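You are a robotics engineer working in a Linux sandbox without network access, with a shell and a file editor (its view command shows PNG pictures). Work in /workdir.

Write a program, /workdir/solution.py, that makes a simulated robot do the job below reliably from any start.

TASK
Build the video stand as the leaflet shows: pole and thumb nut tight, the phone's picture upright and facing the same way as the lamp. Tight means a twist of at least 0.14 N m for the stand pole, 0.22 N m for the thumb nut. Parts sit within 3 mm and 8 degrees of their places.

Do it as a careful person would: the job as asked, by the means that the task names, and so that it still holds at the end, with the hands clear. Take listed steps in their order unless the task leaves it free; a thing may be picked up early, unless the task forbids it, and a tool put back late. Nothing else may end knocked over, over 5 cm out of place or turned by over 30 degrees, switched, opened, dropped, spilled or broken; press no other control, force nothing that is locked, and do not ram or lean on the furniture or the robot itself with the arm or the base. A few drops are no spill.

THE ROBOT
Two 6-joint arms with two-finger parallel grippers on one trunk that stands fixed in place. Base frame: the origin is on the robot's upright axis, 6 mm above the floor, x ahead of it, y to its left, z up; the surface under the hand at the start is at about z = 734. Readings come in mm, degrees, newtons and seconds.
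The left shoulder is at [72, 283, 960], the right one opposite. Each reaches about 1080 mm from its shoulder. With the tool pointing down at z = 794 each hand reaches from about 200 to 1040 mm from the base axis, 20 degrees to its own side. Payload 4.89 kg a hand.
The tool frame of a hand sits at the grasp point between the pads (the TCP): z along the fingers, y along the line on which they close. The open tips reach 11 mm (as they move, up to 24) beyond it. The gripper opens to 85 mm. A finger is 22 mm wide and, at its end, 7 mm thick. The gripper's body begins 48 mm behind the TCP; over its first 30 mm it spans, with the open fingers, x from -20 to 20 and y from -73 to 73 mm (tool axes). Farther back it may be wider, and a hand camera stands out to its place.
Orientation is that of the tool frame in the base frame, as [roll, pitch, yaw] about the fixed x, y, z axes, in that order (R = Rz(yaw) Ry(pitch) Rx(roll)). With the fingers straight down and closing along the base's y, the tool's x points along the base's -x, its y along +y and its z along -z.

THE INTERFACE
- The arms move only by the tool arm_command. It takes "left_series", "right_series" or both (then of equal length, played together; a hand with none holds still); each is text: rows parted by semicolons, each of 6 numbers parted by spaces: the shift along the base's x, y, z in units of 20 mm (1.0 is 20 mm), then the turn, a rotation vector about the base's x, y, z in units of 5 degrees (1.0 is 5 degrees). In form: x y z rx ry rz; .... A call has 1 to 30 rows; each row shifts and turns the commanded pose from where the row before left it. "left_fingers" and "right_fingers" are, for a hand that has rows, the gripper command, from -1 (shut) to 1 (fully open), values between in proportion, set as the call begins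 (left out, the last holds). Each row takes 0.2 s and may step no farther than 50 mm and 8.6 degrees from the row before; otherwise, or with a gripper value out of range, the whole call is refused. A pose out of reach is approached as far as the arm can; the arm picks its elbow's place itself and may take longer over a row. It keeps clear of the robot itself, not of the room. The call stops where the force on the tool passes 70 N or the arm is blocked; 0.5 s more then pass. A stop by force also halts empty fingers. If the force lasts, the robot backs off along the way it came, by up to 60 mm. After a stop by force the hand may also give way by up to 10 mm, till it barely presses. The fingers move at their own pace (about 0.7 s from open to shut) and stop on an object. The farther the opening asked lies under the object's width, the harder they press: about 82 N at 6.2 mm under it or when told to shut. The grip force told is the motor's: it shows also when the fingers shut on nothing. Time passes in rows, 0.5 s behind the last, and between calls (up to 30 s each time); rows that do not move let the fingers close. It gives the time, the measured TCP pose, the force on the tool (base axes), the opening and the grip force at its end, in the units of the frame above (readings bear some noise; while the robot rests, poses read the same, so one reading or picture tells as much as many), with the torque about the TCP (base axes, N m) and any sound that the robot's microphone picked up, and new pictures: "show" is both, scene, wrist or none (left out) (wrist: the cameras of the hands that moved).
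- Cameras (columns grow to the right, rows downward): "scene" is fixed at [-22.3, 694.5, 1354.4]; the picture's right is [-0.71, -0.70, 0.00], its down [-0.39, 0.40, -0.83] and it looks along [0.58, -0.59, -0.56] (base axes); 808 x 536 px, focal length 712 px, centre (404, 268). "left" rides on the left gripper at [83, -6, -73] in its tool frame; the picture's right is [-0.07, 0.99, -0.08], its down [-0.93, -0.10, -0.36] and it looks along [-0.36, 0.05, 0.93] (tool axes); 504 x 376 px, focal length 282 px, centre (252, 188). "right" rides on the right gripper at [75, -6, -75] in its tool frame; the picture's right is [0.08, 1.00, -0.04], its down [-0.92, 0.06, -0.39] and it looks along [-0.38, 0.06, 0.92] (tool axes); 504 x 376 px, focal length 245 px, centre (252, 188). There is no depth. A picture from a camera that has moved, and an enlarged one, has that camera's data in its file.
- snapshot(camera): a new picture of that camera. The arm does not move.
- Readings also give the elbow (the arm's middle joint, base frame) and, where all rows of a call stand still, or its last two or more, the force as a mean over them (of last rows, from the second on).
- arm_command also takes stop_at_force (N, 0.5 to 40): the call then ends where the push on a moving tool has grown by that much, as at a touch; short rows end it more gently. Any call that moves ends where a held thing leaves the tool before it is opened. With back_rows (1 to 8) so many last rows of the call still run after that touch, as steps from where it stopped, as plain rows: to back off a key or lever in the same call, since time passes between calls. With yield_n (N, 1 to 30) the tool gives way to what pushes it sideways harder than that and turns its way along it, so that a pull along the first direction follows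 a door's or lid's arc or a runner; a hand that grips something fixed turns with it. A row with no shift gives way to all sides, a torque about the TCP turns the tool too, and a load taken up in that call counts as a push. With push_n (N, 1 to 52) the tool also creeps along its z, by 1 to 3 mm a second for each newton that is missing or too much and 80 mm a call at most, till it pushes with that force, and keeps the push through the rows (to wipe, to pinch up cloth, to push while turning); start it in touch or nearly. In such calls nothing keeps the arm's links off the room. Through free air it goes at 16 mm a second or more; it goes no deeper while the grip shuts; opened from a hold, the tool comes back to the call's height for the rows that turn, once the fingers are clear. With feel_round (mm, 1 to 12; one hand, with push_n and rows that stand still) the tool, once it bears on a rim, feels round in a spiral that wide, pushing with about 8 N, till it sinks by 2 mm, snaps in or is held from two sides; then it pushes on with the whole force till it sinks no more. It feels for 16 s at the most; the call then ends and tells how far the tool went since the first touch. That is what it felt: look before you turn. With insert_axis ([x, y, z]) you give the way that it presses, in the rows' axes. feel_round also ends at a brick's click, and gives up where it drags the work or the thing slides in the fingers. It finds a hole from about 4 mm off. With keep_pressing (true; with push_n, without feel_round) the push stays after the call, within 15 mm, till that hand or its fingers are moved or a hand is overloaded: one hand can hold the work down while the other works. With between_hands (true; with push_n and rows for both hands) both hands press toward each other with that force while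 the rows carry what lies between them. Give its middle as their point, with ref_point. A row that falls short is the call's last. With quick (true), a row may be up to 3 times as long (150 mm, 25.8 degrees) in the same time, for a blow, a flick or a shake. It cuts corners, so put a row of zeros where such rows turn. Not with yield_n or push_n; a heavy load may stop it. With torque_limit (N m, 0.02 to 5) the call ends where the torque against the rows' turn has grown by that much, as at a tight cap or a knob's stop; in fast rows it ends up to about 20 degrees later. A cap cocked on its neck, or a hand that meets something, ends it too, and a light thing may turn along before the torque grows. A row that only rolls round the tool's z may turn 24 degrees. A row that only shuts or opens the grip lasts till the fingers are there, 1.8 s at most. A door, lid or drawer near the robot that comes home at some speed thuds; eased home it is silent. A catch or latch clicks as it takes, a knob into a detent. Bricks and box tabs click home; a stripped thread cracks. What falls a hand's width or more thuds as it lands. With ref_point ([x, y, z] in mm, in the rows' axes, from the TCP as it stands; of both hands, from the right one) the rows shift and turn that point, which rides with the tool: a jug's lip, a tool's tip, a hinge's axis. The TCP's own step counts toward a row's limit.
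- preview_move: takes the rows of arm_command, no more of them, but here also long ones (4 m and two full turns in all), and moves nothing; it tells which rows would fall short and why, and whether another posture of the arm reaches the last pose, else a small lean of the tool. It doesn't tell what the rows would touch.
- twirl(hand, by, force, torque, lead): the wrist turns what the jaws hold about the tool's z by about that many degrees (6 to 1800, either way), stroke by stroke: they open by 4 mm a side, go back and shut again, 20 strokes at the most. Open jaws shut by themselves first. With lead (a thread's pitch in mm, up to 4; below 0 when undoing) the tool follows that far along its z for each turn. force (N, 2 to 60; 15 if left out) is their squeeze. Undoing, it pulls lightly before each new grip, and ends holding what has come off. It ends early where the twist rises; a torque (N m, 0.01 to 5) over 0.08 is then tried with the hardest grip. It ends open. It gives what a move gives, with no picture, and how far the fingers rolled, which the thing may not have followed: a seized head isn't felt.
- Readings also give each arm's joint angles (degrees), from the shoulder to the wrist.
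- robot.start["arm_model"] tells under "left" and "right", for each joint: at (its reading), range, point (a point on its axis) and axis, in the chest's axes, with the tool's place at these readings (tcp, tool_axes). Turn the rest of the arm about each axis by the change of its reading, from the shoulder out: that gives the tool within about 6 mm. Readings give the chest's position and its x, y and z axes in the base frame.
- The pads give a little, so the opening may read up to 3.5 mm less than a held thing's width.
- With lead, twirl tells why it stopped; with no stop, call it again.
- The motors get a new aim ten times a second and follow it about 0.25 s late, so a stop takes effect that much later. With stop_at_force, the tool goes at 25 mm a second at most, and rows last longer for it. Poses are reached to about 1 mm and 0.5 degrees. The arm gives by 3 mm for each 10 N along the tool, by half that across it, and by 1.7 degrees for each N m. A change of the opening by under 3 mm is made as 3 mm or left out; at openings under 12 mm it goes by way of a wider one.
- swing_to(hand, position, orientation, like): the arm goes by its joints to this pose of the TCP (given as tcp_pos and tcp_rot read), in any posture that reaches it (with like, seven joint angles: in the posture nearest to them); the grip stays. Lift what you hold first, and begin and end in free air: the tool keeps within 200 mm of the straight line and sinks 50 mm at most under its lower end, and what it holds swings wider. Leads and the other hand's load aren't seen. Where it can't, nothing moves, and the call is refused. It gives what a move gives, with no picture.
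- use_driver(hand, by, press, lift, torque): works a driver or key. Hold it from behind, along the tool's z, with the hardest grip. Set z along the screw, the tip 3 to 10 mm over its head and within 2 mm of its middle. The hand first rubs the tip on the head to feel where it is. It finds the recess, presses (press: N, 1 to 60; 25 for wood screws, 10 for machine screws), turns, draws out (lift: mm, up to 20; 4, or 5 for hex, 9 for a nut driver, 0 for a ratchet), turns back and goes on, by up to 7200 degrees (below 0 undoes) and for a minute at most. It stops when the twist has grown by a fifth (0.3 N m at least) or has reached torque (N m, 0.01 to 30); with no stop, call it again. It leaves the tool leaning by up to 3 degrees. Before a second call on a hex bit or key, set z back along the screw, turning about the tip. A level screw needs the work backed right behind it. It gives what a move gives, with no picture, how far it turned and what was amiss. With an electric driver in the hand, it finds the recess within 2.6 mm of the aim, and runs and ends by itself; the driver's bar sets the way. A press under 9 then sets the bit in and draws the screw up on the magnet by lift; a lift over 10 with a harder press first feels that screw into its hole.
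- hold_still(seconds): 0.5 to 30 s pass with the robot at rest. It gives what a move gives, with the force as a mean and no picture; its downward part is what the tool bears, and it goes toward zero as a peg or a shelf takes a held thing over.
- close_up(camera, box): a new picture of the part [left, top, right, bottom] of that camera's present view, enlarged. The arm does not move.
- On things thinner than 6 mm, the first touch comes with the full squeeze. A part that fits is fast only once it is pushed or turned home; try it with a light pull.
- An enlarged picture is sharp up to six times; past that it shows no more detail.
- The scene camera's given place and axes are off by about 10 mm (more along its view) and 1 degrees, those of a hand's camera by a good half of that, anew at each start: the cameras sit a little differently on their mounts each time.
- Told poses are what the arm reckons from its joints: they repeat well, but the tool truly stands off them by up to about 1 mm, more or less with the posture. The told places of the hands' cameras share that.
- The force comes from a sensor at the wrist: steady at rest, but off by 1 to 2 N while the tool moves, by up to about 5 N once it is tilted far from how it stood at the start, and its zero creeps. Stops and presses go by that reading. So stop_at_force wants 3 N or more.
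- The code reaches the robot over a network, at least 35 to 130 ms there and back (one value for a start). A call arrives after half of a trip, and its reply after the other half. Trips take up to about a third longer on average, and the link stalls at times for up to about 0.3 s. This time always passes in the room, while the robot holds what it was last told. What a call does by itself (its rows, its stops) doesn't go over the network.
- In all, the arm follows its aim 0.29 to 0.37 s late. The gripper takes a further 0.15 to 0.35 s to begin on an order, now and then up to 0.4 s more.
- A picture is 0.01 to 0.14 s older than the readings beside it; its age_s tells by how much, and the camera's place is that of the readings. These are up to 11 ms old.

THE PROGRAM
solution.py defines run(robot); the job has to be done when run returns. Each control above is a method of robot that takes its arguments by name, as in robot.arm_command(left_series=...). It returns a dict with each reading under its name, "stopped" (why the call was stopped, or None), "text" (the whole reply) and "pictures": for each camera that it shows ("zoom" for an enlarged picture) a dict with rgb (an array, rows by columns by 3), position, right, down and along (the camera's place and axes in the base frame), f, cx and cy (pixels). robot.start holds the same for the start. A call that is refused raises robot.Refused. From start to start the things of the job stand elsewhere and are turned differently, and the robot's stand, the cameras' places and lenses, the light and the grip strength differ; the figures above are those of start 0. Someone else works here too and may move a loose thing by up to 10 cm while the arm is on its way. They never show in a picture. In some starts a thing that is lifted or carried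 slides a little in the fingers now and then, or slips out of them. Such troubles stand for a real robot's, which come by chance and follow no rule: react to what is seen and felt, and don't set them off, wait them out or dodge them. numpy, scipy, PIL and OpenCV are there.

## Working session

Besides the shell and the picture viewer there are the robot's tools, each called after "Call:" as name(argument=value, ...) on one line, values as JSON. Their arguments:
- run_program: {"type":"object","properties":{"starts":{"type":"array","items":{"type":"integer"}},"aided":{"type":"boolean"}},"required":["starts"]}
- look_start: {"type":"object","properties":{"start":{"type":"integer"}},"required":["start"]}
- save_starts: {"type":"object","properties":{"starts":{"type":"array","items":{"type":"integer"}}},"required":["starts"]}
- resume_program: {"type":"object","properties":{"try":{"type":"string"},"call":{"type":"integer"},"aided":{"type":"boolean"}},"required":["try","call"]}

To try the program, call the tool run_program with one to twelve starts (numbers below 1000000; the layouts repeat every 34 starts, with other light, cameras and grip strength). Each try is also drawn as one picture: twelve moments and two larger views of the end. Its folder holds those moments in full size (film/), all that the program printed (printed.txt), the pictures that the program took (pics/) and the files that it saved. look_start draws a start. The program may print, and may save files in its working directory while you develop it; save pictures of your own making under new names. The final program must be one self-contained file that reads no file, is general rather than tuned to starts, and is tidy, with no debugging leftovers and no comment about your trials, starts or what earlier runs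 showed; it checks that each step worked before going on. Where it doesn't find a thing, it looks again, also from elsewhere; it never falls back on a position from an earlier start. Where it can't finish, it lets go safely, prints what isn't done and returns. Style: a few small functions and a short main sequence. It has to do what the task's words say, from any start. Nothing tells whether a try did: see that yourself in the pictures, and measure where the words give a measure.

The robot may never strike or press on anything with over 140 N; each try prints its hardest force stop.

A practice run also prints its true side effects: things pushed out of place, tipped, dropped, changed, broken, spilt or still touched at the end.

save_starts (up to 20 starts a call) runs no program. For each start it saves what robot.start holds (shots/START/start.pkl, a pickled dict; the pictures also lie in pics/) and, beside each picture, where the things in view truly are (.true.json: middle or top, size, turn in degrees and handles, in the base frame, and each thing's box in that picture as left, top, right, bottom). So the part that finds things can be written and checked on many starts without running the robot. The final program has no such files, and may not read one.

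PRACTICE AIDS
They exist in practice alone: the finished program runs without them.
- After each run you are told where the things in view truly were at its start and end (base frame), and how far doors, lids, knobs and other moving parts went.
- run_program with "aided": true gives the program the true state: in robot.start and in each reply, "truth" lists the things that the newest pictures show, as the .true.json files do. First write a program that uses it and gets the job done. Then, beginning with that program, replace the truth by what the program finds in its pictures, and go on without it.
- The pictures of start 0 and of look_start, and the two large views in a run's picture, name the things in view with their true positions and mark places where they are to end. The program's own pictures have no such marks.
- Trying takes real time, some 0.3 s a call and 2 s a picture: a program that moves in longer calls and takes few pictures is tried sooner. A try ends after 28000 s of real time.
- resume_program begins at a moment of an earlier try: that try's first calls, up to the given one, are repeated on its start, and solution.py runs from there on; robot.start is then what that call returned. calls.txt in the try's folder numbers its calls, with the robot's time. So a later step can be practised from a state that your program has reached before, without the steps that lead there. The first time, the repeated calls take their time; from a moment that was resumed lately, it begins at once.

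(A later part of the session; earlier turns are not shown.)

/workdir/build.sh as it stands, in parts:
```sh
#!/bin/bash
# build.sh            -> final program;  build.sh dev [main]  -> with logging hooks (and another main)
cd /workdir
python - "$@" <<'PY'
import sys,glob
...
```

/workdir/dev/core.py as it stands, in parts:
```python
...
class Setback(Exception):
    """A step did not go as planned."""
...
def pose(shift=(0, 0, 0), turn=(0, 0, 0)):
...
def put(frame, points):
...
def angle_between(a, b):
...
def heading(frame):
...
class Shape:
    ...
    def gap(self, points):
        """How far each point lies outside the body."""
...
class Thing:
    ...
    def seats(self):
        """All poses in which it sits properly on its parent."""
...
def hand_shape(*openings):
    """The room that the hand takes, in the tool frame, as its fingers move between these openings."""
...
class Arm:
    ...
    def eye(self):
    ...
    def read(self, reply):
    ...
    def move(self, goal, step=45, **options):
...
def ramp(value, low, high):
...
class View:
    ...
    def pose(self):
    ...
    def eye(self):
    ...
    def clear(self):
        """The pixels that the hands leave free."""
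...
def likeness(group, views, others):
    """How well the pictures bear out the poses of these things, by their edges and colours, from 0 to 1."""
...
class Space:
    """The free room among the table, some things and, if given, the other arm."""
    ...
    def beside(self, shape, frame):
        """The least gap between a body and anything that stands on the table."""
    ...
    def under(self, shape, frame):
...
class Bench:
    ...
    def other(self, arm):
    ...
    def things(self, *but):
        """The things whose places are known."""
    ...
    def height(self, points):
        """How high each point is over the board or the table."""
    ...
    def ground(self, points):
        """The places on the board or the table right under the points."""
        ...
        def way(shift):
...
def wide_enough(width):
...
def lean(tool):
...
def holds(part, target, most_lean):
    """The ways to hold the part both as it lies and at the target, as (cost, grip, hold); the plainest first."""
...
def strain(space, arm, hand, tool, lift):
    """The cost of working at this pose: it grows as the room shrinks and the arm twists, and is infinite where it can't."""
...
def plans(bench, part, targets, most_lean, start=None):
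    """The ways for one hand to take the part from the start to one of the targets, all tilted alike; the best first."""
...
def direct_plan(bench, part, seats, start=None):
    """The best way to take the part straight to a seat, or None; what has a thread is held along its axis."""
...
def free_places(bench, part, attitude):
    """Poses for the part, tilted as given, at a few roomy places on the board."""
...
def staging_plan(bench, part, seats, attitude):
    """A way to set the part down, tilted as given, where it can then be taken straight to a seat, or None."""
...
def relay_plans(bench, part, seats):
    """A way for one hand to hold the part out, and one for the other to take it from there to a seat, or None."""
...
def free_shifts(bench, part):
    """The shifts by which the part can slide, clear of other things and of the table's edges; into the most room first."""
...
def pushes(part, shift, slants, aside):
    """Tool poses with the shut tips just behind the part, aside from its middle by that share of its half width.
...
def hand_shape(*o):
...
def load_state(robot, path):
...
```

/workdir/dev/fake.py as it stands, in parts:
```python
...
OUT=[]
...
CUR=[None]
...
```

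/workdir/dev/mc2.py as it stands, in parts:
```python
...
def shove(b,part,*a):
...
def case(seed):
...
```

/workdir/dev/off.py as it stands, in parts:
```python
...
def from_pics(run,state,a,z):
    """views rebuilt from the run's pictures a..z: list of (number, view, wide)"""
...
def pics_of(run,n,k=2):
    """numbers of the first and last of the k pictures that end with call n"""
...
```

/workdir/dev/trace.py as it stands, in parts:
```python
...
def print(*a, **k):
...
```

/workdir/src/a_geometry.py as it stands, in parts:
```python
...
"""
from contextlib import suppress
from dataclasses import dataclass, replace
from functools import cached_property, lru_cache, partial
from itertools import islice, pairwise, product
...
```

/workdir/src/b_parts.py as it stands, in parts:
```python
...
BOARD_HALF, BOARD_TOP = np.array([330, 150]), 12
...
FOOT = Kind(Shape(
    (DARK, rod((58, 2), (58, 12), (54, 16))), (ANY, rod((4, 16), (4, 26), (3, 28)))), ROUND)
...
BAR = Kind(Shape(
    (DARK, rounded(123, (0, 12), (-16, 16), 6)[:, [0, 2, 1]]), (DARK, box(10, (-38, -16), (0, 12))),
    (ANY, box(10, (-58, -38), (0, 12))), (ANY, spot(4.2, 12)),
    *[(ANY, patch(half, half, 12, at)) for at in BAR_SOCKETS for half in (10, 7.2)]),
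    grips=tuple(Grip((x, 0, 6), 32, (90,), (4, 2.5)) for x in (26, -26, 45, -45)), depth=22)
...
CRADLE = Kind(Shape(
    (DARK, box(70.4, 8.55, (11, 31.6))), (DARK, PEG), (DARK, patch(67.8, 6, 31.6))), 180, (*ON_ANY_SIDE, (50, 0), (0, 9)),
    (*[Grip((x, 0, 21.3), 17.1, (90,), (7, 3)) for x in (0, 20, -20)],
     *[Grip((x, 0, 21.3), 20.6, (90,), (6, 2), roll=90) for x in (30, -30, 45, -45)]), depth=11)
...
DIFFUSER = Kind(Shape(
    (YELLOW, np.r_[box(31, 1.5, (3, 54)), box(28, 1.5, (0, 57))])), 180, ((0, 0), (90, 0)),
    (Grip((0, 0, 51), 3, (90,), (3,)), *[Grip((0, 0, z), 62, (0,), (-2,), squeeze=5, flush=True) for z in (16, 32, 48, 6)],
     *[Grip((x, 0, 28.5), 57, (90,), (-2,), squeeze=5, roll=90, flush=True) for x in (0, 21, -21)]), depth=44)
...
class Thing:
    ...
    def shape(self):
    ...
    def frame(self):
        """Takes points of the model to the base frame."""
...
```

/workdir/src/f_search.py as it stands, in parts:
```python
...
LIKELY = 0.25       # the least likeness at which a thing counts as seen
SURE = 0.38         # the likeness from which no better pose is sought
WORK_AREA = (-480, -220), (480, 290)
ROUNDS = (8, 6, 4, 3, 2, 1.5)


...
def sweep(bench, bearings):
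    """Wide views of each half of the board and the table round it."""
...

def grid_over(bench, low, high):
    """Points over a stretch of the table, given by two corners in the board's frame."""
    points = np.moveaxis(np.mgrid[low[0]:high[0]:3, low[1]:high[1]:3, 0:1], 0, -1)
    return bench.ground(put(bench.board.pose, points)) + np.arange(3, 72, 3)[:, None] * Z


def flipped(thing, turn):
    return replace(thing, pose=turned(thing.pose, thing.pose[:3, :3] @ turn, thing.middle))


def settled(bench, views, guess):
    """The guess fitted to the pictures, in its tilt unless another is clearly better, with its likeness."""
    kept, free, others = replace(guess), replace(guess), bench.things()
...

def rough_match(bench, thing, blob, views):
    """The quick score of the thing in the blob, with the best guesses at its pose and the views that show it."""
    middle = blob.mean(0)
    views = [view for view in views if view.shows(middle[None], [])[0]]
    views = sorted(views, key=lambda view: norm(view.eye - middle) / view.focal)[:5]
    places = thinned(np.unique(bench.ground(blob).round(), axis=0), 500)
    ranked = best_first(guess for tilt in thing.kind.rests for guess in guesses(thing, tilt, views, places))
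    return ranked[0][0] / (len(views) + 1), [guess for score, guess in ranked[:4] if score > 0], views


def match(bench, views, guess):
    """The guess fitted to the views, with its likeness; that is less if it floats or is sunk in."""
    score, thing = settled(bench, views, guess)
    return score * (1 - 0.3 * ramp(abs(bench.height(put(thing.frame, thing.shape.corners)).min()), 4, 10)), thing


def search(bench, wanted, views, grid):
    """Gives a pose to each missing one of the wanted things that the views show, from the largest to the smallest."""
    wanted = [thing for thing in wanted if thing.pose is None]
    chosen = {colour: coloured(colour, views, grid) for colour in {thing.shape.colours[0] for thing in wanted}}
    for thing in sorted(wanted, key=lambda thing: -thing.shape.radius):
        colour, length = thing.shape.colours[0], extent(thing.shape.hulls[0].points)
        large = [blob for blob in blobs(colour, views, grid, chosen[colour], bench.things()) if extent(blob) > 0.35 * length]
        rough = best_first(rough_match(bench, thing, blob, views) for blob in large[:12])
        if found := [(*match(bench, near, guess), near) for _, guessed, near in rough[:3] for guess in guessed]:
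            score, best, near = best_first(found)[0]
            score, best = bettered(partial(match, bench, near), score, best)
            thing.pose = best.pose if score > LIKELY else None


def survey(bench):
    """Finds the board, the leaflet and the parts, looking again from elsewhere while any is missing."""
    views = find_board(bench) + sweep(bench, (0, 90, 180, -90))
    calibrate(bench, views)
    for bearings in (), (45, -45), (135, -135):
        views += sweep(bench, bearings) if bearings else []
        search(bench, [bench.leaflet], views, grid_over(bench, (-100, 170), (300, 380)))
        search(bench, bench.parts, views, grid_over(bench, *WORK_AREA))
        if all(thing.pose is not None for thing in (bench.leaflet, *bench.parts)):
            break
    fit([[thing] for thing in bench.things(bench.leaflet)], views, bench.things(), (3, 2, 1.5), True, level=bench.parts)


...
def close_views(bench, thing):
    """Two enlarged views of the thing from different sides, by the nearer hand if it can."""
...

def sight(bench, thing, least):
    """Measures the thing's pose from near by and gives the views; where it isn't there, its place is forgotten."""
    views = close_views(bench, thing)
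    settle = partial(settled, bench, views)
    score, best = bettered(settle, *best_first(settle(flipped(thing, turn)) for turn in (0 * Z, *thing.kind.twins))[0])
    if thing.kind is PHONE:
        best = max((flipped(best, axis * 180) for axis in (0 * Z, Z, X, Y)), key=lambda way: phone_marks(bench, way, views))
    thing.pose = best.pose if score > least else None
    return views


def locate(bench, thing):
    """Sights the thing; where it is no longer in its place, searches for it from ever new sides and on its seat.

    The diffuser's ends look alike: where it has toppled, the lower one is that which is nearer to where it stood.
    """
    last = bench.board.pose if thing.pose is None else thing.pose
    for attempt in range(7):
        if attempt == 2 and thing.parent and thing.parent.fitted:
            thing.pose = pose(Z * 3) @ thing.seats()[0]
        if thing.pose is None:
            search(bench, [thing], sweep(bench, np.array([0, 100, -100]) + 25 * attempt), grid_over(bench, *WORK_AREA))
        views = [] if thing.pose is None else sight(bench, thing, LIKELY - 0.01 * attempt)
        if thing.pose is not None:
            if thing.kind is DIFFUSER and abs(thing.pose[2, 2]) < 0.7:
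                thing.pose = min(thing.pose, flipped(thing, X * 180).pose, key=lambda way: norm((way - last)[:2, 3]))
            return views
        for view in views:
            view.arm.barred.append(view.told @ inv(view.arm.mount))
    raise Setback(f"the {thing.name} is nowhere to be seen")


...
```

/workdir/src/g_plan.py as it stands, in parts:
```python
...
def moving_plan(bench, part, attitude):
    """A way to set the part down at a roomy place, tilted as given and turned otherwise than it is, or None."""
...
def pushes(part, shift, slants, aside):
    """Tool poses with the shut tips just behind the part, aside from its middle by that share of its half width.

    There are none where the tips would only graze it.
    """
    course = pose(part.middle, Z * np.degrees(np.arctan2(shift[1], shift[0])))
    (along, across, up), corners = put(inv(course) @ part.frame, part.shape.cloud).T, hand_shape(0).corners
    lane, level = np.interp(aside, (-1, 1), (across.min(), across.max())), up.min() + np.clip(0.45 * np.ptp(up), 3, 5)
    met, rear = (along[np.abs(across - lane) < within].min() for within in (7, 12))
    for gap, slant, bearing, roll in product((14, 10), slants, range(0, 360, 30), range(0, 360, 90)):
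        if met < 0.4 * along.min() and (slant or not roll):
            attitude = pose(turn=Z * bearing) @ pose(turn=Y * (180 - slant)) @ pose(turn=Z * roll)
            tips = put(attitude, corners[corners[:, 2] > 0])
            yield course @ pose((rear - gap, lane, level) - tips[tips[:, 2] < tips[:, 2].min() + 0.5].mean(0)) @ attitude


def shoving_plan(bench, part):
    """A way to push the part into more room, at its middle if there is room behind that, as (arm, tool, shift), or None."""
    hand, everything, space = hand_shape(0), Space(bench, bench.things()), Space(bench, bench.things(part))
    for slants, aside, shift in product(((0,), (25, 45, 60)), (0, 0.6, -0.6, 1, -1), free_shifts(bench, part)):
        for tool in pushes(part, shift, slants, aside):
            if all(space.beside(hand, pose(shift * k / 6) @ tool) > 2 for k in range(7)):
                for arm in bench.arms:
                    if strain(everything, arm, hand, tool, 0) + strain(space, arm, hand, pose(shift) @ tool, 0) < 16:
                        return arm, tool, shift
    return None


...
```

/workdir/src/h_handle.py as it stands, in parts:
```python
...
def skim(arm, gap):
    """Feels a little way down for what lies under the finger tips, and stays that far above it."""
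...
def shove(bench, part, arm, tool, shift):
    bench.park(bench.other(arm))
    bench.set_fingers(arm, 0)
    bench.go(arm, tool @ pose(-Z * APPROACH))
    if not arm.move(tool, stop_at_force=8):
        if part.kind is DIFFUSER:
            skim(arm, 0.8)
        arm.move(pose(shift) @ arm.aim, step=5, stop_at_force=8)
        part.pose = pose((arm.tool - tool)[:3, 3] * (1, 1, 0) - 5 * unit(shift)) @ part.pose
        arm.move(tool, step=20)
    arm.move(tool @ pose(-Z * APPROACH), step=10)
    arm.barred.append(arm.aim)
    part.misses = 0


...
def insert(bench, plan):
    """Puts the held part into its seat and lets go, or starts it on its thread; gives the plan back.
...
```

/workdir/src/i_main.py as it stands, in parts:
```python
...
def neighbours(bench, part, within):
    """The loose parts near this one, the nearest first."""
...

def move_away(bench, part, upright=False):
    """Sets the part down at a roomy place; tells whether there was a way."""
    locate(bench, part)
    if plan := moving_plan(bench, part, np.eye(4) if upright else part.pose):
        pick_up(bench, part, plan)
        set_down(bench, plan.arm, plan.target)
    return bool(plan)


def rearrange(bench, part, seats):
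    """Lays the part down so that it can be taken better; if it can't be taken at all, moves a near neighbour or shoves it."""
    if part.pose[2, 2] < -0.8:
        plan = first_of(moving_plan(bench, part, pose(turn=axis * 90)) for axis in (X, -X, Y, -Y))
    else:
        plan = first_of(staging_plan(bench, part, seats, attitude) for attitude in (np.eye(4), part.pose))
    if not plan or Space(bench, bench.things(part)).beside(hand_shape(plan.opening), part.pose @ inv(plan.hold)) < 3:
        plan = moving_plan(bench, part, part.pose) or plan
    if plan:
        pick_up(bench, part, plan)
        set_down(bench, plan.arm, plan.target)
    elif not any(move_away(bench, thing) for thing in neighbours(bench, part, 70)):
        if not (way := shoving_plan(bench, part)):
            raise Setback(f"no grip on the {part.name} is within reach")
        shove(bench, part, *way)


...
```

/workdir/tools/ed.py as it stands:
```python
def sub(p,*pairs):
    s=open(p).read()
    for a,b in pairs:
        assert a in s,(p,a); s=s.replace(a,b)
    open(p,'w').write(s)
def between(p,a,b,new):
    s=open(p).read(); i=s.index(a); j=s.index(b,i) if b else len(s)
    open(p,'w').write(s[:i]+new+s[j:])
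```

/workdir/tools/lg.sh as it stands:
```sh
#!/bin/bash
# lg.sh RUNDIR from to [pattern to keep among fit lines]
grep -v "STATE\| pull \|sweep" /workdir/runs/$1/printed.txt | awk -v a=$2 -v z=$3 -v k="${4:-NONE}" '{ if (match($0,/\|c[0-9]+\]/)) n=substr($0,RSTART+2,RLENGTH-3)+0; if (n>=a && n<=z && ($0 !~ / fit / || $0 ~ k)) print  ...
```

```bash
cd /workdir; python - <<'E'
import sys; sys.path.insert(0,'tools')
from ed import sub
sub('src/f_search.py',
('''def grid_over(bench, low, high):
    """Points over a stretch of the table, given by two corners in the board's frame."""
    points = np.moveaxis(np.mgrid[low[0]:high[0]:3, low[1]:high[1]:3, 0:1], 0, -1)
    return bench.ground(put(bench.board.pose, points)) + np.arange(3, 72, 3)[:, None] * Z
''','''def grid_over(bench, low, high):
    """Points over a stretch of the table, given by two corners in the board's frame."""
    points = np.moveaxis(np.mgrid[low[0]:high[0]:3, low[1]:high[1]:3, 0:1], 0, -1)
    return bench.ground(put(bench.board.pose, points)) + np.arange(3, 72, 3)[:, None] * Z


def ledges(bench):
    """The stretches on which a part may lie, each with its height: the table, and the tops of the stand's broad parts."""
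    tops = [put(inv(bench.board.pose) @ part.frame, part.shape.hulls[0].points) for part in bench.things()
            if part.fitted and part.kind in (FOOT, BAR, CRADLE)]
    return [(WORK_AREA, 0)] + [((top.min(0) - 50, top.max(0) + 50), top[:, 2].max() - BOARD_TOP) for top in tops]
'''),
('def rough_match(bench, thing, blob, views):','def rough_match(bench, thing, blob, views, level):'),
('np.unique(bench.ground(blob).round(), axis=0), 500)','np.unique(bench.ground(blob).round(), axis=0), 500) + level * Z'),
('''def match(bench, views, guess):
    """The guess fitted to the views, with its likeness; that is less if it floats or is sunk in."""
    score, thing = settled(bench, views, guess)
    return score * (1 - 0.3 * ramp(abs(bench.height(put(thing.frame, thing.shape.corners)).min()), 4, 10)), thing


def search(bench, wanted, views, grid):
    """Gives a pose to each missing one of the wanted things that the views show, from the largest to the smallest."""
    wanted = [thing for thing in wanted if thing.pose is None]
''','''def match(bench, views, level, guess):
    """The guess fitted to the views, with its likeness; that is less if it doesn't lie at that height."""
    score, thing = settled(bench, views, guess)
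    return score * (1 - 0.3 * ramp(abs(bench.height(put(thing.frame, thing.shape.corners)).min() - level), 4, 10)), thing


def resting(bench, views, guess):
    """The guess fitted to the views, with its likeness; that is void if nothing bears it."""
    score, thing = settled(bench, views, guess)
    points = put(thing.frame, thing.shape.cloud)
    gaps = [other.shape.gap(put(inv(other.frame), points)).min() for other in bench.things() if other.name != thing.name]
    return score * ramp(min(bench.height(points).min(), *gaps), 14, 6), thing


def search(bench, wanted, views, stretch, level=0):
    """Gives a pose to each missing one of the wanted things that the views show, from the largest to the smallest."""
    wanted, grid = [thing for thing in wanted if thing.pose is None], grid_over(bench, *stretch) + level * Z
'''),
('rough_match(bench, thing, blob, views) for','rough_match(bench, thing, blob, views, level) for'),
('(*match(bench, near, guess), near)','(*match(bench, near, level, guess), near)'),
('partial(match, bench, near)','partial(match, bench, near, level)'),
('search(bench, [bench.leaflet], views, grid_over(bench, (-100, 170), (300, 380)))','search(bench, [bench.leaflet], views, LEAFLET_AREA)'),
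('search(bench, bench.parts, views, grid_over(bench, *WORK_AREA))','search(bench, bench.parts, views, WORK_AREA)'),
('WORK_AREA = (-480, -220), (480, 290)\n','WORK_AREA = (-480, -220), (480, 290)\nLEAFLET_AREA = (-100, 170), (300, 380)\n'),
('''def sight(bench, thing, least):
    """Measures the thing's pose from near by and gives the views; where it isn't there, its place is forgotten."""
    views = close_views(bench, thing)
    settle = partial(settled, bench, views)
''','''def sight(bench, thing, attempt):
    """Measures the thing's pose from near by and gives the views; where it isn't there, its place is forgotten."""
    views = close_views(bench, thing)
    settle = partial(resting, bench, views)
'''),
('''    thing.pose = best.pose if score > least else None
''','''    surprising = not attempt and norm(best.middle - thing.middle) > 10
    thing.pose = best.pose if score > (SURE if surprising else LIKELY - 0.01 * attempt) else None
'''),
('''            search(bench, [thing], sweep(bench, np.array([0, 100, -100]) + 25 * attempt), grid_over(bench, *WORK_AREA))
        views = [] if thing.pose is None else sight(bench, thing, LIKELY - 0.01 * attempt)
''','''            views = sweep(bench, np.array([0, 100, -100]) + 25 * attempt)
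            for ledge in ledges(bench)[::-1 if attempt in (3, 5) else 1]:
                search(bench, [thing], views, *ledge)
        views = [] if thing.pose is None else sight(bench, thing, attempt)
'''))
sub('src/g_plan.py',
('''    There are none where the tips would only graze it.
''','''    There are none where the tips would only graze it, and none where they would point ahead and climb onto a thin plate.
'''),
('''        if met < 0.4 * along.min() and (slant or not roll):
''','''        climbs = slant and part.kind is DIFFUSER and not 90 <= bearing <= 270
        if met < 0.4 * along.min() and (slant or not roll) and not climbs:
'''))
sub('src/h_handle.py',
('''            skim(arm, 0.8)
        arm.move(pose(shift) @ arm.aim, step=5, stop_at_force=8)''','''            skim(arm, 0)
        arm.move(pose(shift) @ arm.aim, step=5, stop_at_force=12)'''))
E
grep -n "^class Kind" -B2 -A3 src/b_parts.py; ./build.sh dev trace; grep -n "DROP microphone's\|nowhere\|FAILED" runs/071_start18/printed.txt | cut -c1-120;  tools/lg.sh 071_start18 430 800 | cut -c1-130 | head -20; tools/lg.sh 071_start27 170 300 | cut -c1-130 | head -14
```

```text
22-
23-@dataclass(frozen=True)
24:class Kind:
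25-    shape: Shape                # the colour of its first solid is what the search goes by
26-    symmetry: int = 360         # the turn about z after which it looks the same
27-    rests: tuple = ((0, 0),)    # the tilts about x and y in which it lies still
164:[ 1649| 152|c496] DROP microphone's riser from 146
175:[ 1927| 176|c714] FAILED the microphone's riser is nowhere to be seen
369:EVENTS FAILED microphone's riser: the microphone's riser is nowhere to be seen c323 dropped riser. c356 dropped olde
c435] sight lamp's riser 2 views [ 0.3 -1.5 -0.7 0. 0.5]
c435] grasp lamp's riser left cost 7.9 w 19.4 lean 45/45 err [ 0.3 -1.5 -0.7 0. 0.5]
c445] held d [ 0.7 -0.4 1.2] open 19.6 51.5
c458] lowered 8.9 d [ 0.4 -0.2 8.9] open 19.6 51.7
c467] lowered -0.4 d [-0. 0.3 -0.4] open 19.6 51.7
The lamp's riser is in its place.
c471] ===== microphone's riser
c485] sight microphone's riser 2 views [ 0.2 -0.8 0.4 0.7 0. ]
c485] grasp microphone's riser left cost 1.1 w 19.4 lean 0/0 err [ 0.2 -0.8 0.4 0.7 0. ]
c493] held d [-0.2 0. 0.3] open 19.6 51.9
c496] DROP microphone's riser from 146
c498] TRUE riser [533, -38, 846] y-34 t90 [837, 856];
Trying again: dropped riser.
c511] sight microphone's riser 2 views LOST
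c557] sight microphone's riser 2 views LOST
c714] FAILED the microphone's riser is nowhere to be seen
c714] ===== phone cradle
c726] sight phone cradle 2 views [ 1. -0.6 -0.1 0.4 0. ]
c727] grasp phone cradle left cost 2.6 w 16.6 lean 0/0 err [ 1. -0.6 -0.1 0.4 0. ]
c736] held d [-0. -0.4 -0.1] open 16.6 40.3
c175] held d [-0.2 -0.3 0.1] open 23.5 83.5
c187] lowered 7.9 d [-0.3 0.5 7.9] open 23.5 83.7
c187] start roll 17 lean 3.7 slack -0.6
c193] caught True rise 3.9 roll 156 d [0.5 0.4 7.1] open 23.5 83.7
c194] TRUE d foot [488, -106, 757] y-124 t1 [744, 771]; d pole [488, -105, 802] y-99 t1 [765, 840];
c201] < twirl ['hand', 'by', 'force', 'torque', 'lead'] fingers rolled: 900 | strokes: 6
c202] < twirl ['hand', 'by', 'force', 'torque', 'lead'] fingers rolled: 251 | strokes: 4 | stopped: the twist at the wrist rose to
c202] snug roll -5 d [-0.4 -0.4 4.8] open 35.5 0.1
c203] TRUE d foot [488, -106, 757] y-122 t0 [744, 770]; d pole [488, -106, 798] y-180 t0 [760, 836]; ss bar [348, -69, 749] y-108 
c217] tighten True 0.31 push 18 roll 5 d [-0.3 -0.2 1.8] open 24 83.3
c217] Mz 14 14 14 15 16 16 15 16 15 15 35
c218] TRUE d foot [489, -105, 757] y-122 t0 [744, 770]; d pole [489, -105, 798] y170 t0 [760, 836]; ss bar [348, -69, 749] y-108 t
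c227] sight stand foot 2 views [0.9 1. 2.9 0. 1. ]
The stand pole is in its place.
```

```bash
cd /workdir; tools/lg.sh 071_start27 228 420 | cut -c1-130 | head -24; cat > /tmp/t.py <<'E'
import sys; sys.path.insert(0,'/workdir/dev')
from off import *
r='071_start18'
calls=[int(l.split()[0]) for l in open(f'/workdir/runs/{r}/calls.txt') if 'close_up' in l]
for lo,hi in (512,552),(558,600),(600,640):
    cs=[c for c in calls if lo<=c<=hi]
    b,vs=from_pics(r,'failed_microphones_riser',pics_of(r,cs[0],1)[0],pics_of(r,cs[-1],1)[0]); p=b.parts[5]
    views=[v for n,v,w in vs if w]; print(len(views))
    for ledge in ledges(b):
        p.pose=None; t=time.time(); search(b,[p],views,*ledge); print(round(ledge[1]),None if p.pose is None else (p.middle,angle_between(p.pose[:3,2],Z).round()),round(time.time()-t,1))
E
python /tmp/t.py
```

```text
The stand pole is in its place.
c233] ===== cross bar
c239] sight stand foot 2 views [1.2 1.1 2.7 0. 1. ]
c245] sight cross bar 2 views [1.9 1.7 1.4 0.4 0. ]
c245] grasp cross bar right cost 0.7 w 29.8 lean 0/1 err [1.9 1.7 1.4 0.4 0. ]
c255] held d [0. 0.1 0.6] open 30 64.2
c257] DROP cross bar from 39
c259] TRUE ss bar [349, -70, 749] y-108 t0 [744, 755];
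Trying again: dropped s bar.
c266] sight stand foot 2 views [1. 1.1 2.7 0. 1. ]
c272] sight cross bar 2 views [ -8.2 -13. 32.9 11.3 41. ]
c272] grasp cross bar right cost 6.2 w 29.8 lean 39/14 err [ -8.2 -13. 32.9 11.3 41. ]
Trying again: the cross bar is no longer where it was.
c283] sight stand foot 2 views [1. 1.1 2.7 0. 1. ]
c289] sight cross bar 2 views [-3.1 5.9 31.7 -6.9 39.2]
c289] grasp cross bar right cost 5 w 29.8 lean 39/1 err [-3.1 5.9 31.7 -6.9 39.2]
Trying again: the cross bar is no longer where it was.
c300] sight stand foot 2 views [0.8 1.2 2.9 0. 1. ]
c306] sight cross bar 2 views [ 2.3 -6.5 24.3 -4.4 39.1]
c306] grasp cross bar right cost 5.3 w 29.8 lean 39/1 err [ 2.3 -6.5 24.3 -4.4 39.1]
Trying again: the cross bar is no longer where it was.
c317] sight stand foot 2 views [0.8 1.1 2.9 0. 1. ]
c323] sight cross bar 2 views [ 3.9 -6.3 23.3 -2. 39. ]
c329] sight amber diffuser 2 views [ 1. 0.9 1. 0.3 -1. ]
6
0 None 2.1
16 None 0.1
87 (array([533.5, -38.6, 845.8]), np.float64(90.0)) 0.3
6
0 None 1.9
16 None 0.1
87 (array([533.4, -38.9, 846.1]), np.float64(90.0)) 1.0
6
0 None 1.8
16 None 0.1
87 (array([533.6, -39.2, 846. ]), np.float64(90.0)) 0.9
```

```bash
cd /workdir; cat > /tmp/t.py <<'E'
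import sys; sys.path.insert(0,'/workdir/dev')
from off import *
r='071_start27'
for c in 272,289,306:
  for up in 15,25,33,60:
    b,vs=from_pics(r,'cross_bar',*pics_of(r,c,2)); p=b.parts[2]; views=[v for n,v,w in vs]
    for v in views: v.grain=norm(v.eye-p.middle)/v.focal
    p.pose=pose(Z*up)@p.pose; core.close_views=lambda *a:views
    s0,t0=settled(b,views,p); t=time.time(); sight(b,p,0)
    print(c,up,'%.2f'%s0,t0.middle,'->',None if p.pose is None else (p.middle,angle_between(p.pose[:3,2],Z).round(),round(likeness([p],views,b.things()),2)),round(time.time()-t,1))
E
python /tmp/t.py
```

```text
272 15 0.19 [347.9 -66.2 760.7] -> (array([346.9, -65.6, 747.7]), np.float64(1.0), np.float64(0.42)) 6.7
272 25 0.08 [352.6 -66.7 767.8] -> (array([350.3, -68.3, 742.3]), np.float64(0.0), np.float64(0.43)) 6.5
272 33 0.04 [351.2 -67.2 781.2] -> (array([351.5, -72.6, 768.7]), np.float64(41.0), np.float64(0.41)) 6.9
272 60 0.05 [353.2 -68.3 808.9] -> None 7.2
289 15 0.14 [351.2 -67.7 761.3] -> (array([350.4, -66.4, 746.7]), np.float64(1.0), np.float64(0.35)) 6.0
289 25 0.06 [355.  -67.2 763.9] -> (array([346.6, -65.3, 747.9]), np.float64(1.0), np.float64(0.44)) 6.7
289 33 0.04 [349.3 -70.  784.3] -> None 6.7
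289 60 0.05 [352.4 -69.5 807.2] -> None 7.5
306 15 0.17 [347.6 -66.6 761. ] -> (array([346.8, -65.5, 747.8]), np.float64(1.0), np.float64(0.39)) 6.9
306 25 0.06 [355.5 -67.1 763.7] -> (array([346.5, -65.4, 747.9]), np.float64(1.0), np.float64(0.4)) 6.7
306 33 0.05 [345.4 -71.  786.6] -> None 6.6
306 60 0.05 [353.6 -66.  807.1] -> None 6.7
```

```bash
cd /workdir; python - <<'E'
import glob,re,numpy as np,collections
D=collections.defaultdict(list)
for f in glob.glob('runs/0[3-7]*/printed.txt'):
    for l in open(f):
        m=re.search(r'sight (.*) (\d) views \[(.*)\]',l)
        if m:
            v=np.array(m[3].split(),float)
            if len(v)==5: D[m[1]].append(v)
for k,v in D.items():
    v=np.array(v); print('%-20s'%k,len(v),np.percentile(v[:,2],[0,2,50,98,100]).round(1),(abs(v[:,2])>4).sum(),(abs(v[:,4])>10).sum())
E
```

```text
stand foot           96 [0.2 0.2 1.4 3.  3. ] 0 0
stand pole           74 [-0.8 -0.6  0.2  3.2  3.6] 0 0
cross bar            56 [-1.5 -1.2  0.4 31.1 32.9] 21 20
thumb nut            42 [-1.  -0.9  0.2  0.9  1.2] 0 0
lamp's riser         108 [-4.3 -0.7  0.   1.2  4.4] 2 1
microphone's riser   36 [-0.7 -0.5  0.4  1.4  1.5] 0 0
lamp battery         68 [-1.3 -1.1  0.3  2.2  2.8] 0 0
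phone cradle         35 [-1.  -0.9  0.4 31.6 31.9] 2 2
microphone holder    37 [-1.2 -1.2  0.2  2.4  3. ] 0 0
video lamp           32 [-0.6 -0.6  0.2  1.3  1.5] 0 0
microphone           31 [-0.6 -0.5  0.7  1.8  2. ] 0 0
amber diffuser       202 [-7.5 -0.9  0.4  1.3  2.2] 1 0
windscreen           67 [-1.1 -0.9 -0.2  0.6  0.7] 0 4
demo phone           49 [-3.  -2.4 -0.6  0.3  0.6] 0 0
```

```bash
cd /workdir; python - <<'E'
import sys; sys.path.insert(0,'tools')
from ed import sub
sub('src/f_search.py',
('''that is void if nothing bears it."""''','''that is void if it floats or is sunk into the ground."""'''),
('''    return score * ramp(min(bench.height(points).min(), *gaps), 14, 6), thing
''','''    height = bench.height(points).min()
    return score * ramp(max(-height, min(height, *gaps)), 10, 4), thing
'''),
('''def sight(bench, thing, attempt):''','''def sight(bench, thing, least):'''),
('''    surprising = not attempt and norm(best.middle - thing.middle) > 10
    thing.pose = best.pose if score > (SURE if surprising else LIKELY - 0.01 * attempt) else None
''','''    thing.pose = best.pose if score > least else None
'''),
('''    last = bench.board.pose if thing.pose is None else thing.pose
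    for attempt in range(7):
        if attempt == 2 and thing.parent and thing.parent.fitted:
            thing.pose = pose(Z * 3) @ thing.seats()[0]
        if thing.pose is None:
            views = sweep(bench, np.array([0, 100, -100]) + 25 * attempt)
            for ledge in ledges(bench)[::-1 if attempt in (3, 5) else 1]:
                search(bench, [thing], views, *ledge)
        views = [] if thing.pose is None else sight(bench, thing, attempt)
        if thing.pose is not None:
            if thing.kind is DIFFUSER and abs(thing.pose[2, 2]) < 0.7:
                thing.pose = min(thing.pose, flipped(thing, X * 180).pose, key=lambda way: norm((way - last)[:2, 3]))
            return views
''','''    last = replace(thing)
    seat = pose(Z * 3) @ thing.seats()[0] if thing.parent and thing.parent.fitted else None
    for attempt, guess in enumerate([last.pose, None, seat, last.pose, None, None, None, None]):
        thing.pose = guess
        if guess is None:
            views = sweep(bench, np.array([0, 100, -100]) + 25 * attempt)
            for ledge in ledges(bench)[::1 if attempt % 2 else -1]:
                search(bench, [thing], views, *ledge)
        views = [] if thing.pose is None else sight(bench, thing, LIKELY - 0.01 * attempt)
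        if thing.pose is not None and (attempt or guess is None or unmoved(last, thing)):
            if thing.kind is DIFFUSER and abs(thing.pose[2, 2]) < 0.7 and last.pose is not None:
                thing.pose = min(thing.pose, flipped(thing, X * 180).pose, key=lambda way: norm((way - last.pose)[:2, 3]))
            return views
'''),
('''def locate(bench, thing):''','''def unmoved(before, after):
    """Whether the thing takes up about the same room as before."""
    return before.shape.gap(put(inv(before.frame) @ after.frame, after.shape.corners)).max() < 12


def locate(bench, thing):'''))
E
sed -n '/^def unmoved/,/^def locate_tower/p' src/f_search.py
```

```text
def unmoved(before, after):
    """Whether the thing takes up about the same room as before."""
    return before.shape.gap(put(inv(before.frame) @ after.frame, after.shape.corners)).max() < 12


def locate(bench, thing):
    """Sights the thing; where it is no longer in its place, searches for it from ever new sides and on its seat.

    The diffuser's ends look alike: where it has toppled, the lower one is that which is nearer to where it stood.
    """
    last = replace(thing)
    seat = pose(Z * 3) @ thing.seats()[0] if thing.parent and thing.parent.fitted else None
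    for attempt, guess in enumerate([last.pose, None, seat, last.pose, None, None, None, None]):
        thing.pose = guess
        if guess is None:
            views = sweep(bench, np.array([0, 100, -100]) + 25 * attempt)
            for ledge in ledges(bench)[::1 if attempt % 2 else -1]:
                search(bench, [thing], views, *ledge)
        views = [] if thing.pose is None else sight(bench, thing, LIKELY - 0.01 * attempt)
        if thing.pose is not None and (attempt or guess is None or unmoved(last, thing)):
            if thing.kind is DIFFUSER and abs(thing.pose[2, 2]) < 0.7 and last.pose is not None:
                thing.pose = min(thing.pose, flipped(thing, X * 180).pose, key=lambda way: norm((way - last.pose)[:2, 3]))
            return views
        for view in views:
            view.arm.barred.append(view.told @ inv(view.arm.mount))
    raise Setback(f"the {thing.name} is nowhere to be seen")


def locate_tower(bench, tower):
```

```bash
cd /workdir; python - <<'E'
import re
s=open('src/f_search.py').read()
a=s.index('def unmoved'); z=s.index('def locate_tower')
s=s[:a]+'''def seek(bench, thing, last):
    """Searches for the thing from ever new sides, on its seat and round its last pose; gives close views of it."""
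    seat = pose(Z * 3) @ thing.seats()[0] if thing.parent and thing.parent.fitted else None
    for attempt, guess in enumerate([None, seat, last, None, None, None, None], 1):
        thing.pose = guess
        if guess is None:
            views = sweep(bench, np.array([0, 100, -100]) + 25 * attempt)
            for ledge in ledges(bench)[::1 if attempt % 2 else -1]:
                search(bench, [thing], views, *ledge)
        views = sight(bench, thing, LIKELY - 0.01 * attempt)
        if thing.pose is not None:
            return views
        for view in views:
            view.arm.barred.append(view.told @ inv(view.arm.mount))
    raise Setback(f"the {thing.name} is nowhere to be seen")


def locate(bench, thing):
    """Sights the thing and gives the views; where it no longer takes up the same room, it is sought anew.

    The diffuser's ends look alike: where it has toppled, the lower one is that which is nearer to where it stood.
    """
    last = replace(thing)
    views = sight(bench, thing, LIKELY)
    if thing.pose is None or thing.shape.gap(put(inv(last.frame) @ thing.frame, thing.shape.corners)).max() > 12:
        views = seek(bench, thing, last.pose)
        if thing.kind is DIFFUSER and abs(thing.pose[2, 2]) < 0.7 and last.pose is not None:
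            thing.pose = min(thing.pose, flipped(thing, X * 180).pose, key=lambda way: norm((way - last.pose)[:2, 3]))
    return views


'''+s[z:]
s=s.replace('''its place is forgotten."""
    views = close_views(bench, thing)
''','''its place is forgotten."""
    if thing.pose is None:
        return []
    views = close_views(bench, thing)
''')
open('src/f_search.py','w').write(s)
E
./build.sh dev trace; cat > /tmp/t.py <<'E'
import sys; sys.path.insert(0,'/workdir/dev')
from off import *
b=load_state(NS(Refused=KeyboardInterrupt),'/workdir/runs/071_start12/state_failed_amber_diffuser.pkl'); d=b.parts[10]
for a in b.arms: a.barred.clear()
L=lambda p:put(inv(b.board.frame),p)
for t in b.things(): print(t.name[-8:],L(t.middle)[:2].round(),round(heading(inv(b.board.pose)@t.pose)),end='; ')
print()
t=time.time(); S=free_shifts(b,d); print(time.time()-t)
hand, everything, space = hand_shape(0), Space(b, b.things()), Space(b, b.things(d))
for s in S:
    t=time.time(); p=next(plans(b,d,[pose(s)@d.pose],70,pose(s)@d.pose),None); t=time.time()-t
    n=[]
    for sl in (0,),(25,),(45,),(60,):
      n.append(sum(any(strain(everything, arm, hand, tool, 0) + strain(space, arm, hand, pose(s) @ tool, 0) < 16 for arm in b.arms) for tool in pushes(d,s,sl,0) if all(space.beside(hand, pose(s * k / 6) @ tool) > 2 for k in range(7))))
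    print((L(d.middle+s)-L(d.middle)).round(), p and round(p.cost,1), round(t,2), n)
E
python /tmp/t.py
```

```text
rk board [-0.  0.] 0; leaflet [ 15. 339.] 4; and foot [-1. 26.] 94; and pole [-1. 26.] 94; ross bar [-11.   7.] -26; humb nut [-1. 26.] 94; 's riser [-95.  73.] -26; 's riser [ 93. -21.] -26; e cradle [-23. -17.] -26; e holder [ 93. -21.] -26; deo lamp [-93.  78.] -26; crophone [ 93. -21.] -26; diffuser [109.  11.] -177;  battery [-140.  -60.] -144; ndscreen [125. 197.] 92; mo phone [295.  54.] -159; 
0.3374319076538086
[ 0. 62. -0.] 5.7 0.12 [0, 0, 0, 0]
[-19.  59.  -0.] 6.0 0.1 [0, 0, 0, 0]
[ 0. 31. -0.] 7.7 0.1 [0, 0, 0, 0]
[10. 30. -0.] 8.4 0.09 [0, 0, 0, 2]
[-10.  30.  -0.] None 0.09 [0, 0, 0, 0]
[19. 59. -0.] 4.7 0.12 [0, 0, 0, 0]
[-29.  89.  -0.] 2.6 0.13 [0, 0, 0, 0]
[ 0. 93. -0.] 2.9 0.1 [0, 0, 0, 0]
[-18.  25.  -0.] None 0.08 [0, 0, 0, 0]
[-29. -89.   0.] None 0.07 [0, 0, 0, 0]
[ 19. -59.   0.] None 0.07 [0, 0, 0, 0]
[ -0. -62.   0.] None 0.07 [0, 0, 0, 0]
[-55. -76.   0.] 18.9 0.09 [0, 0, 0, 0]
[-19. -59.   0.] None 0.07 [0, 0, 0, 0]
[ 10. -30.   0.] None 0.08 [0, 0, 0, 0]
[ -0. -31.   0.] None 0.08 [0, 0, 0, 0]
[-10. -30.   0.] None 0.07 [0, 0, 1, 0]
[-37. -50.   0.] None 0.08 [0, 0, 0, 0]
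[-18. -25.   0.] None 0.08 [0, 0, 6, 0]
```

```bash
cd /workdir; python - <<'E'
import sys; sys.path.insert(0,'tools')
from ed import sub
sub('src/a_geometry.py',('from contextlib import suppress\n','from contextlib import suppress\nfrom copy import copy\n'))
sub('src/g_plan.py',
('''    There are none where the tips would only graze it, and none where they would point ahead and climb onto a thin plate.
''','''    There are none where the tips would only graze it, or where their backs would climb onto a thin plate.
'''),
('''    for gap, slant, bearing, roll in product((14, 10), slants, range(0, 360, 30), range(0, 360, 90)):
        climbs = slant and part.kind is DIFFUSER and not 90 <= bearing <= 270
''','''    bearings = 90, -90, 120, -120, 150, -150, 180, 60, -60, 30, -30, 0
    for bearing, gap, slant, roll in product(bearings, (14, 10), slants, range(0, 360, 90)):
        climbs = part.kind is DIFFUSER and abs(bearing) < 90 and roll % 180
'''),
('''    """A way to push the part into more room, at its middle if there is room behind that, as (arm, tool, shift), or None."""
    hand, everything, space = hand_shape(0), Space(bench, bench.things()), Space(bench, bench.things(part))
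    for slants, aside, shift in product(((0,), (25, 45, 60)), (0, 0.6, -0.6, 1, -1), free_shifts(bench, part)):
        for tool in pushes(part, shift, slants, aside):
''','''    """A way to push the part to where it can be taken, or else into more room, as (arm, tool, shift), or None."""
    hand, everything, space = hand_shape(0), Space(bench, bench.things()), Space(bench, bench.things(part))
    places = [(shift, pose(0.8 * shift) @ part.pose) for shift in free_shifts(bench, part)]
    shifts = [(shift, not any(plans(bench, part, [place], 70, place))) for shift, place in places]
    ways = product(((0,), (25, 45, 60)), (0, 0.6, -0.6, 1, -1), shifts)
    for slants, aside, (shift, _) in sorted(ways, key=lambda way: way[2][1]):
        for tool in pushes(part, shift, slants, aside):
'''))
sub('src/i_main.py',
('''def move_away(bench, part, upright=False):''','''def in_the_way(bench, part):
    """The neighbours without which the part could be moved."""
    def free_without(things):
        cleared = copy(bench)
        cleared.parts = [other for other in bench.parts if other not in things]
        return moving_plan(cleared, part, part.pose)
    near = neighbours(bench, part, 70)
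    return [thing for thing in near if free_without([thing])] or near if near and free_without(near) else []


def move_away(bench, part, upright=False):'''),
('''    elif not any(move_away(bench, thing) for thing in neighbours(bench, part, 70)):
        if not (way := shoving_plan(bench, part)):
            raise Setback(f"no grip on the {part.name} is within reach")
        shove(bench, part, *way)
''','''    else:
        make_room(bench, part)
'''),
('''def rearrange(bench, part, seats):
    """Lays the part down so that it can be taken better; if it can't be taken at all, moves a near neighbour or shoves it."""
''','''def make_room(bench, part):
    """Moves a neighbour that is in the way of a grip, or else shoves the part or moves what is in the way of that."""
    if any(move_away(bench, thing) for thing in in_the_way(bench, part)):
        return
    if way := shoving_plan(bench, part):
        shove(bench, part, *way)
    elif not any(move_away(bench, thing) for thing in neighbours(bench, part, 70)):
        raise Setback(f"no grip on the {part.name} is within reach")


def rearrange(bench, part, seats):
    """Lays the part down so that it can be taken better, or makes room if it can't be taken at all."""
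'''))
E
./build.sh dev trace; cat dev/mc.py | cut -c1-250; (time SH=2 timeout 560 dev/par.sh mc2.py $(seq 0 119)) 2>&1 | tail -40
```

```text
"""Monte Carlo: a part lies at random at its turn."""
from fake import *
def scatter(b,part,rng):
    while True:
        tilt=[t for t in part.kind.rests if part.kind is LAMP or t[0]%90==0 and t[1]%90==0 and not (t==(0,0) and part.kind in (CRADLE,HOLDER,DIFFUSER))]
        tilt=tilt[rng.integers(len(tilt))]
        att=pose(turn=Z*rng.uniform(0,360))@pose(turn=(*tilt,0)); c=put(att,part.shape.corners*part.size)
        at=put(inv(b.board.frame),b.parts[0].middle)*(1,1,0)+np.r_[rng.normal(0,85,2),0]; place=b.ground(put(b.board.frame,at))
        part.pose=pose(place-np.r_[c[:,:2].mean(0),c[:,2].min()])@att
        sp=Space(b,b.things(part))
        if sp.beside(part.shape,part.frame)>1 and sp.under(part.shape,part.frame)>-.5 and all(t.shape.gap(put(inv(t.frame),part.middle[None]))[0]>0 for t in b.things(part)): return tilt,at[:2].round()
for seed in map(int,sys.argv[1:]):
    rng=np.random.default_rng(seed); s=rng.integers(25); b=layout(s); i=3+seed%11
    for p in b.parts[1:i]:
        p.pose=roomiest(b,p)[0] if p.kind is BAR else p.seats()[0]; p.fitted=True
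    for a in b.arms: a.aim=a.tool=a.parks[0]; a.joints=a.solve(a.tool)
    part=b.parts[i]; tilt,at=scatter(b,part,rng); d=norm((part.middle-b.parts[0].middle)[:2]); o=one(b,part)
    t=' '.join(o).replace('!! Trying again: ','!').replace(' hand found no way to its goal.',' noway').replace('no grip on the '+part.name+' is within reach.','nogrip')
    if '!' in t or 'SHOVE' in t or t.count('DOWN')>2 or 'CRASH' in t: print(seed,s,part.name,tilt,at,'foot %.0f'%d,'FAIL' if 'FAIL' in t else '',t[:110],t[-4:],flush=True)
98 8 10 [144. -73.] foot 126  SHOVE None SHOVE None SHOVE 0/2,-111 RELAY r4.9 0/45 l4.7 45/0 14s  14s

real	2m44.048s
user	4m59.549s
sys	0m0.258s
```

```bash
cd /workdir; python - <<'E'
import sys; sys.path.insert(0,'tools')
from ed import sub
sub('src/i_main.py',('''    return [thing for thing in near if free_without([thing])] or near if near and free_without(near) else []
''','''    if not near or not free_without(near):
        return []
    return [thing for thing in near if free_without([thing])] or near
'''))
E
./build.sh dev trace; (time SH=2 timeout 250 dev/par.sh mc2.py $(seq 1000 1059) $(seq 120 179)) 2>&1 | tail -20; (time timeout 320 dev/par.sh mc.py $(seq 0 131)) 2>&1 | grep -v "^$" | grep "!\|FAIL\|real\|SHOVE.*SHOVE" | tail -30
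```

```text
120 8 13 [171. -80.] foot 151 FAIL !nogrip FAIL stuck 14s  14s
1013 3 17 [ 22. 127.] foot 77 FAIL !nogrip FAIL stuck 52s  52s

real	3m32.540s
user	6m11.922s
sys	0m0.299s
real	5m20.015s
```

```bash
cd /workdir; pgrep -fa mc.py | cut -c1-50; cat /tmp/a.txt /tmp/b.txt | cut -c1-200
```

```text
12 15 lamp's riser (0, 0) [16. 94.] foot 87  SHOVE l6.1 30/30 20s  20s
30 2 lamp battery (0, 0) [-84.  12.] foot 81  SHOVE l3.8 15/15 17s  17s
32 21 demo phone (0, 0) [-75.  84.] foot 74  SHOVE SHOVE SHOVE !the left noway SHOVE SHOVE SHOVE r9.2 15/15 148s 148s
34 1 lamp's riser (90, 0) [-42. 103.] foot 69  SHOVE SHOVE l8.6 45/45 33s  33s
38 6 video lamp (0, 90) [ 22. -57.] foot 85  SHOVE r3.5 15/15 DOWN l8.5 60/30 16s  16s
40 14 amber diffuser (90, 0) [-85. -21.] foot 91  SHOVE RELAY r2.8 0/45 l4.7 45/0 10s  10s
13 22 microphone's riser (180, 0) [75. 57.] foot 76  l11.5 45/45 DOWN l7.6 45/45 DOWN l0.8 0/0 DOWN l8.9 45/45 9s 5 9s
19 14 lamp battery (90, 0) [ 31. -27.] foot 82 FAIL l5.7 30/30 DOWN l1.9 15/15 DOWN l1.9 15/15 DOWN l1.9 15/15 DOWN !the lamp battery can't be taken the way it ha 116s
21 7 demo phone (0, 0) [40. 15.] foot 82  SHOVE l6.7 15/15 15s  15s
29 23 amber diffuser (90, 0) [ -87. -108.] foot 156  SHOVE RELAY l2.5 0/45 r5.0 45/0 45/0
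31 13 windscreen (180, 0) [ 61. -50.] foot 94  SHOVE RELAY r9.4 45/67 l2.4 68/0 71s  71s
39 24 microphone (90, 0) [ 12. -12.] foot 69  SHOVE r8.2 45/45 17s  17s
```

```bash
cd /workdir; sed -i 's/^for seed in map(int,sys.argv\[1:\]):/def case(seed):/; s/^    part=b.parts\[i\]; tilt,at=scatter(b,part,rng); d=/    part=b.parts[i]; return b,part,s,scatter(b,part,rng)\nfor seed in map(int,sys.argv[1:]):\n    b,part,s,(tilt,at)=case(seed); d=/' dev/mc.py; cat > /tmp/t.py <<'E'
import sys; sys.path.insert(0,'/workdir/dev')
from mc import *
b,part,s,_=case(19)
L=lambda p:put(inv(b.board.frame),p)
for t in b.things(): print(t.name[-8:],L(t.middle)[:2].round(),round(heading(inv(b.board.pose)@t.pose)),end='; ')
print(b.parts[8].middle)
CUR[0]=part
for k in range(3):
    rearrange(b,part,part.seats()); print(L(part.middle),part.pose[:3,2],OUT)
for seat in part.seats(): print([(p.arm.side[0],round(p.cost,1),round(lean(seat@inv(p.hold))),p.width) for p in islice(plans(b,part,[seat],50,seat),8)])
E
python /tmp/t.py
```

```text
rk board [0. 0.] 0; leaflet [-16. 360.] 5; and foot [-7. 38.] 97; and pole [-7. 38.] 97; ross bar [ 6. 21.] 37; humb nut [-7. 38.] 97; 's riser [-90. -25.] 37; 's riser [ 77. 102.] 37; e cradle [22. -0.] 37; e holder [ 77. 102.] 37; deo lamp [-93. -21.] 37; crophone [ 77. 102.] 37; diffuser [-85. -32.] 37;  battery [ 37. -38.] -150; ndscreen [134. 190.] 97; mo phone [232.  95.] -180; [646.3  97.7 878.3]
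[-191.5  -86.6   18. ] [ 0.4 -0.9  0. ] ['l5.7 30/30', 'DOWN']
[ -73.5 -111.5   18. ] [0.9 0.4 0. ] ['l5.7 30/30', 'DOWN', 'l1.9 15/15', 'DOWN']
[-191.5  -86.6   18. ] [ 0.4 -0.9  0. ] ['l5.7 30/30', 'DOWN', 'l1.9 15/15', 'DOWN', 'l1.9 15/15', 'DOWN']
[('l', np.float64(4.9), 15, np.float64(33.00469207402525)), ('l', np.float64(5.8), 30, np.float64(33.00469207402525)), ('r', np.float64(5.9), 15, np.float64(33.00469207402525)), ('l', np.float64(6.3), 15, np.float64(33.00469207402525)), ('l', np.float64(6.8), 0, np.float64(33.00469207402525)), ('l', np.float64(7.5), 30, np.float64(33.00469207402525)), ('r', np.float64(7.8), 0, np.float64(33.00469207402525)), ('l', np.float64(7.8), 30, np.float64(33.00469207402525))]
[('l', np.float64(4.9), 15, np.float64(33.00469207402525)), ('l', np.float64(5.8), 30, np.float64(33.00469207402525)), ('r', np.float64(5.9), 15, np.float64(33.00469207402525)), ('l', np.float64(6.3), 15, np.float64(33.00469207402525)), ('l', np.float64(6.8), 0, np.float64(33.00469207402525)), ('l', np.float64(7.5), 30, np.float64(33.00469207402525)), ('r', np.float64(7.8), 0, np.float64(33.00469207402525)), ('l', np.float64(7.8), 30, np.float64(33.00469207402525))]
```

```bash
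cd /workdir; cat > /tmp/t.py <<'E'
import sys; sys.path.insert(0,'/workdir/dev')
from mc import *
b,part,s,_=case(19)
L=lambda p:put(inv(b.board.frame),p)
CUR[0]=part
rearrange(b,part,part.seats()); print(L(part.middle),part.pose[:3,2],OUT)
print('direct',direct_plan(b,part,part.seats()) is not None,'relay',relay_plans(b,part,part.seats()) is not None)
for att in np.eye(4),part.pose:
    P=list(islice(plans(b,part,free_places(b,part,att),70),60)); print(len(P),[(p.arm.side[0],round(float(p.cost),1),round(lean(part.pose@inv(p.hold))),round(lean(p.target@inv(p.hold)))) for p in P[:4]])
    p=staging_plan(b,part,part.seats(),att); print(' staging',p and (round(p.cost,1),Space(b,b.things(part)).beside(hand_shape(p.opening),part.pose@inv(p.hold))))
sp=Space(b,b.things(part)); n=0
for plain,grip,hold in holds(part,np.eye(4),70):
    w=grip.width*part.size; tool=part.pose@inv(hold); h=hand_shape(round(w),wide_enough(w))
    print(round(plain,1),round(lean(tool)),round(w),'self %.1f under %.1f beside %.1f'%(hand_shape(round(w)+4).gap(put(hold,part.shape.cloud*part.size)).min(),sp.under(h,tool),sp.beside(h,tool)),[round(float(strain(sp,a,h,tool,39)),1) for a in b.arms]); n+=1
    if n>13: break
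E
python /tmp/t.py
```

```text
[-191.5  -86.6   18. ] [ 0.4 -0.9  0. ] ['l5.7 30/30', 'DOWN']
direct False relay False
0 []
 staging None
60 [('l', 1.9, 15, 15), ('l', 2.1, 15, 15), ('l', 2.2, 15, 15), ('l', 2.4, 15, 15)]
 staging None
6.0 45 33 self 2.0 under -4.2 beside -41.1 [inf, inf]
6.0 45 33 self 2.0 under -4.0 beside -41.1 [inf, inf]
6.0 60 33 self 2.0 under -5.3 beside -37.5 [inf, inf]
6.0 60 33 self 2.0 under -40.1 beside -37.5 [inf, inf]
6.7 45 33 self 2.0 under -1.5 beside -41.1 [inf, inf]
6.7 45 33 self 2.0 under -1.4 beside -41.1 [inf, inf]
6.7 60 33 self 2.0 under -3.4 beside -37.5 [inf, inf]
6.7 60 33 self 2.0 under -38.2 beside -37.5 [inf, inf]
7.0 30 33 self 2.0 under -3.3 beside -40.9 [inf, inf]
7.0 30 33 self 2.0 under -3.3 beside -40.9 [inf, inf]
7.4 45 33 self 2.0 under 0.8 beside -41.1 [inf, inf]
7.4 45 33 self 2.0 under 0.9 beside -41.1 [inf, inf]
7.4 60 33 self 2.0 under -1.8 beside -37.2 [inf, inf]
7.4 60 33 self 2.0 under -36.6 beside -37.2 [inf, inf]
```

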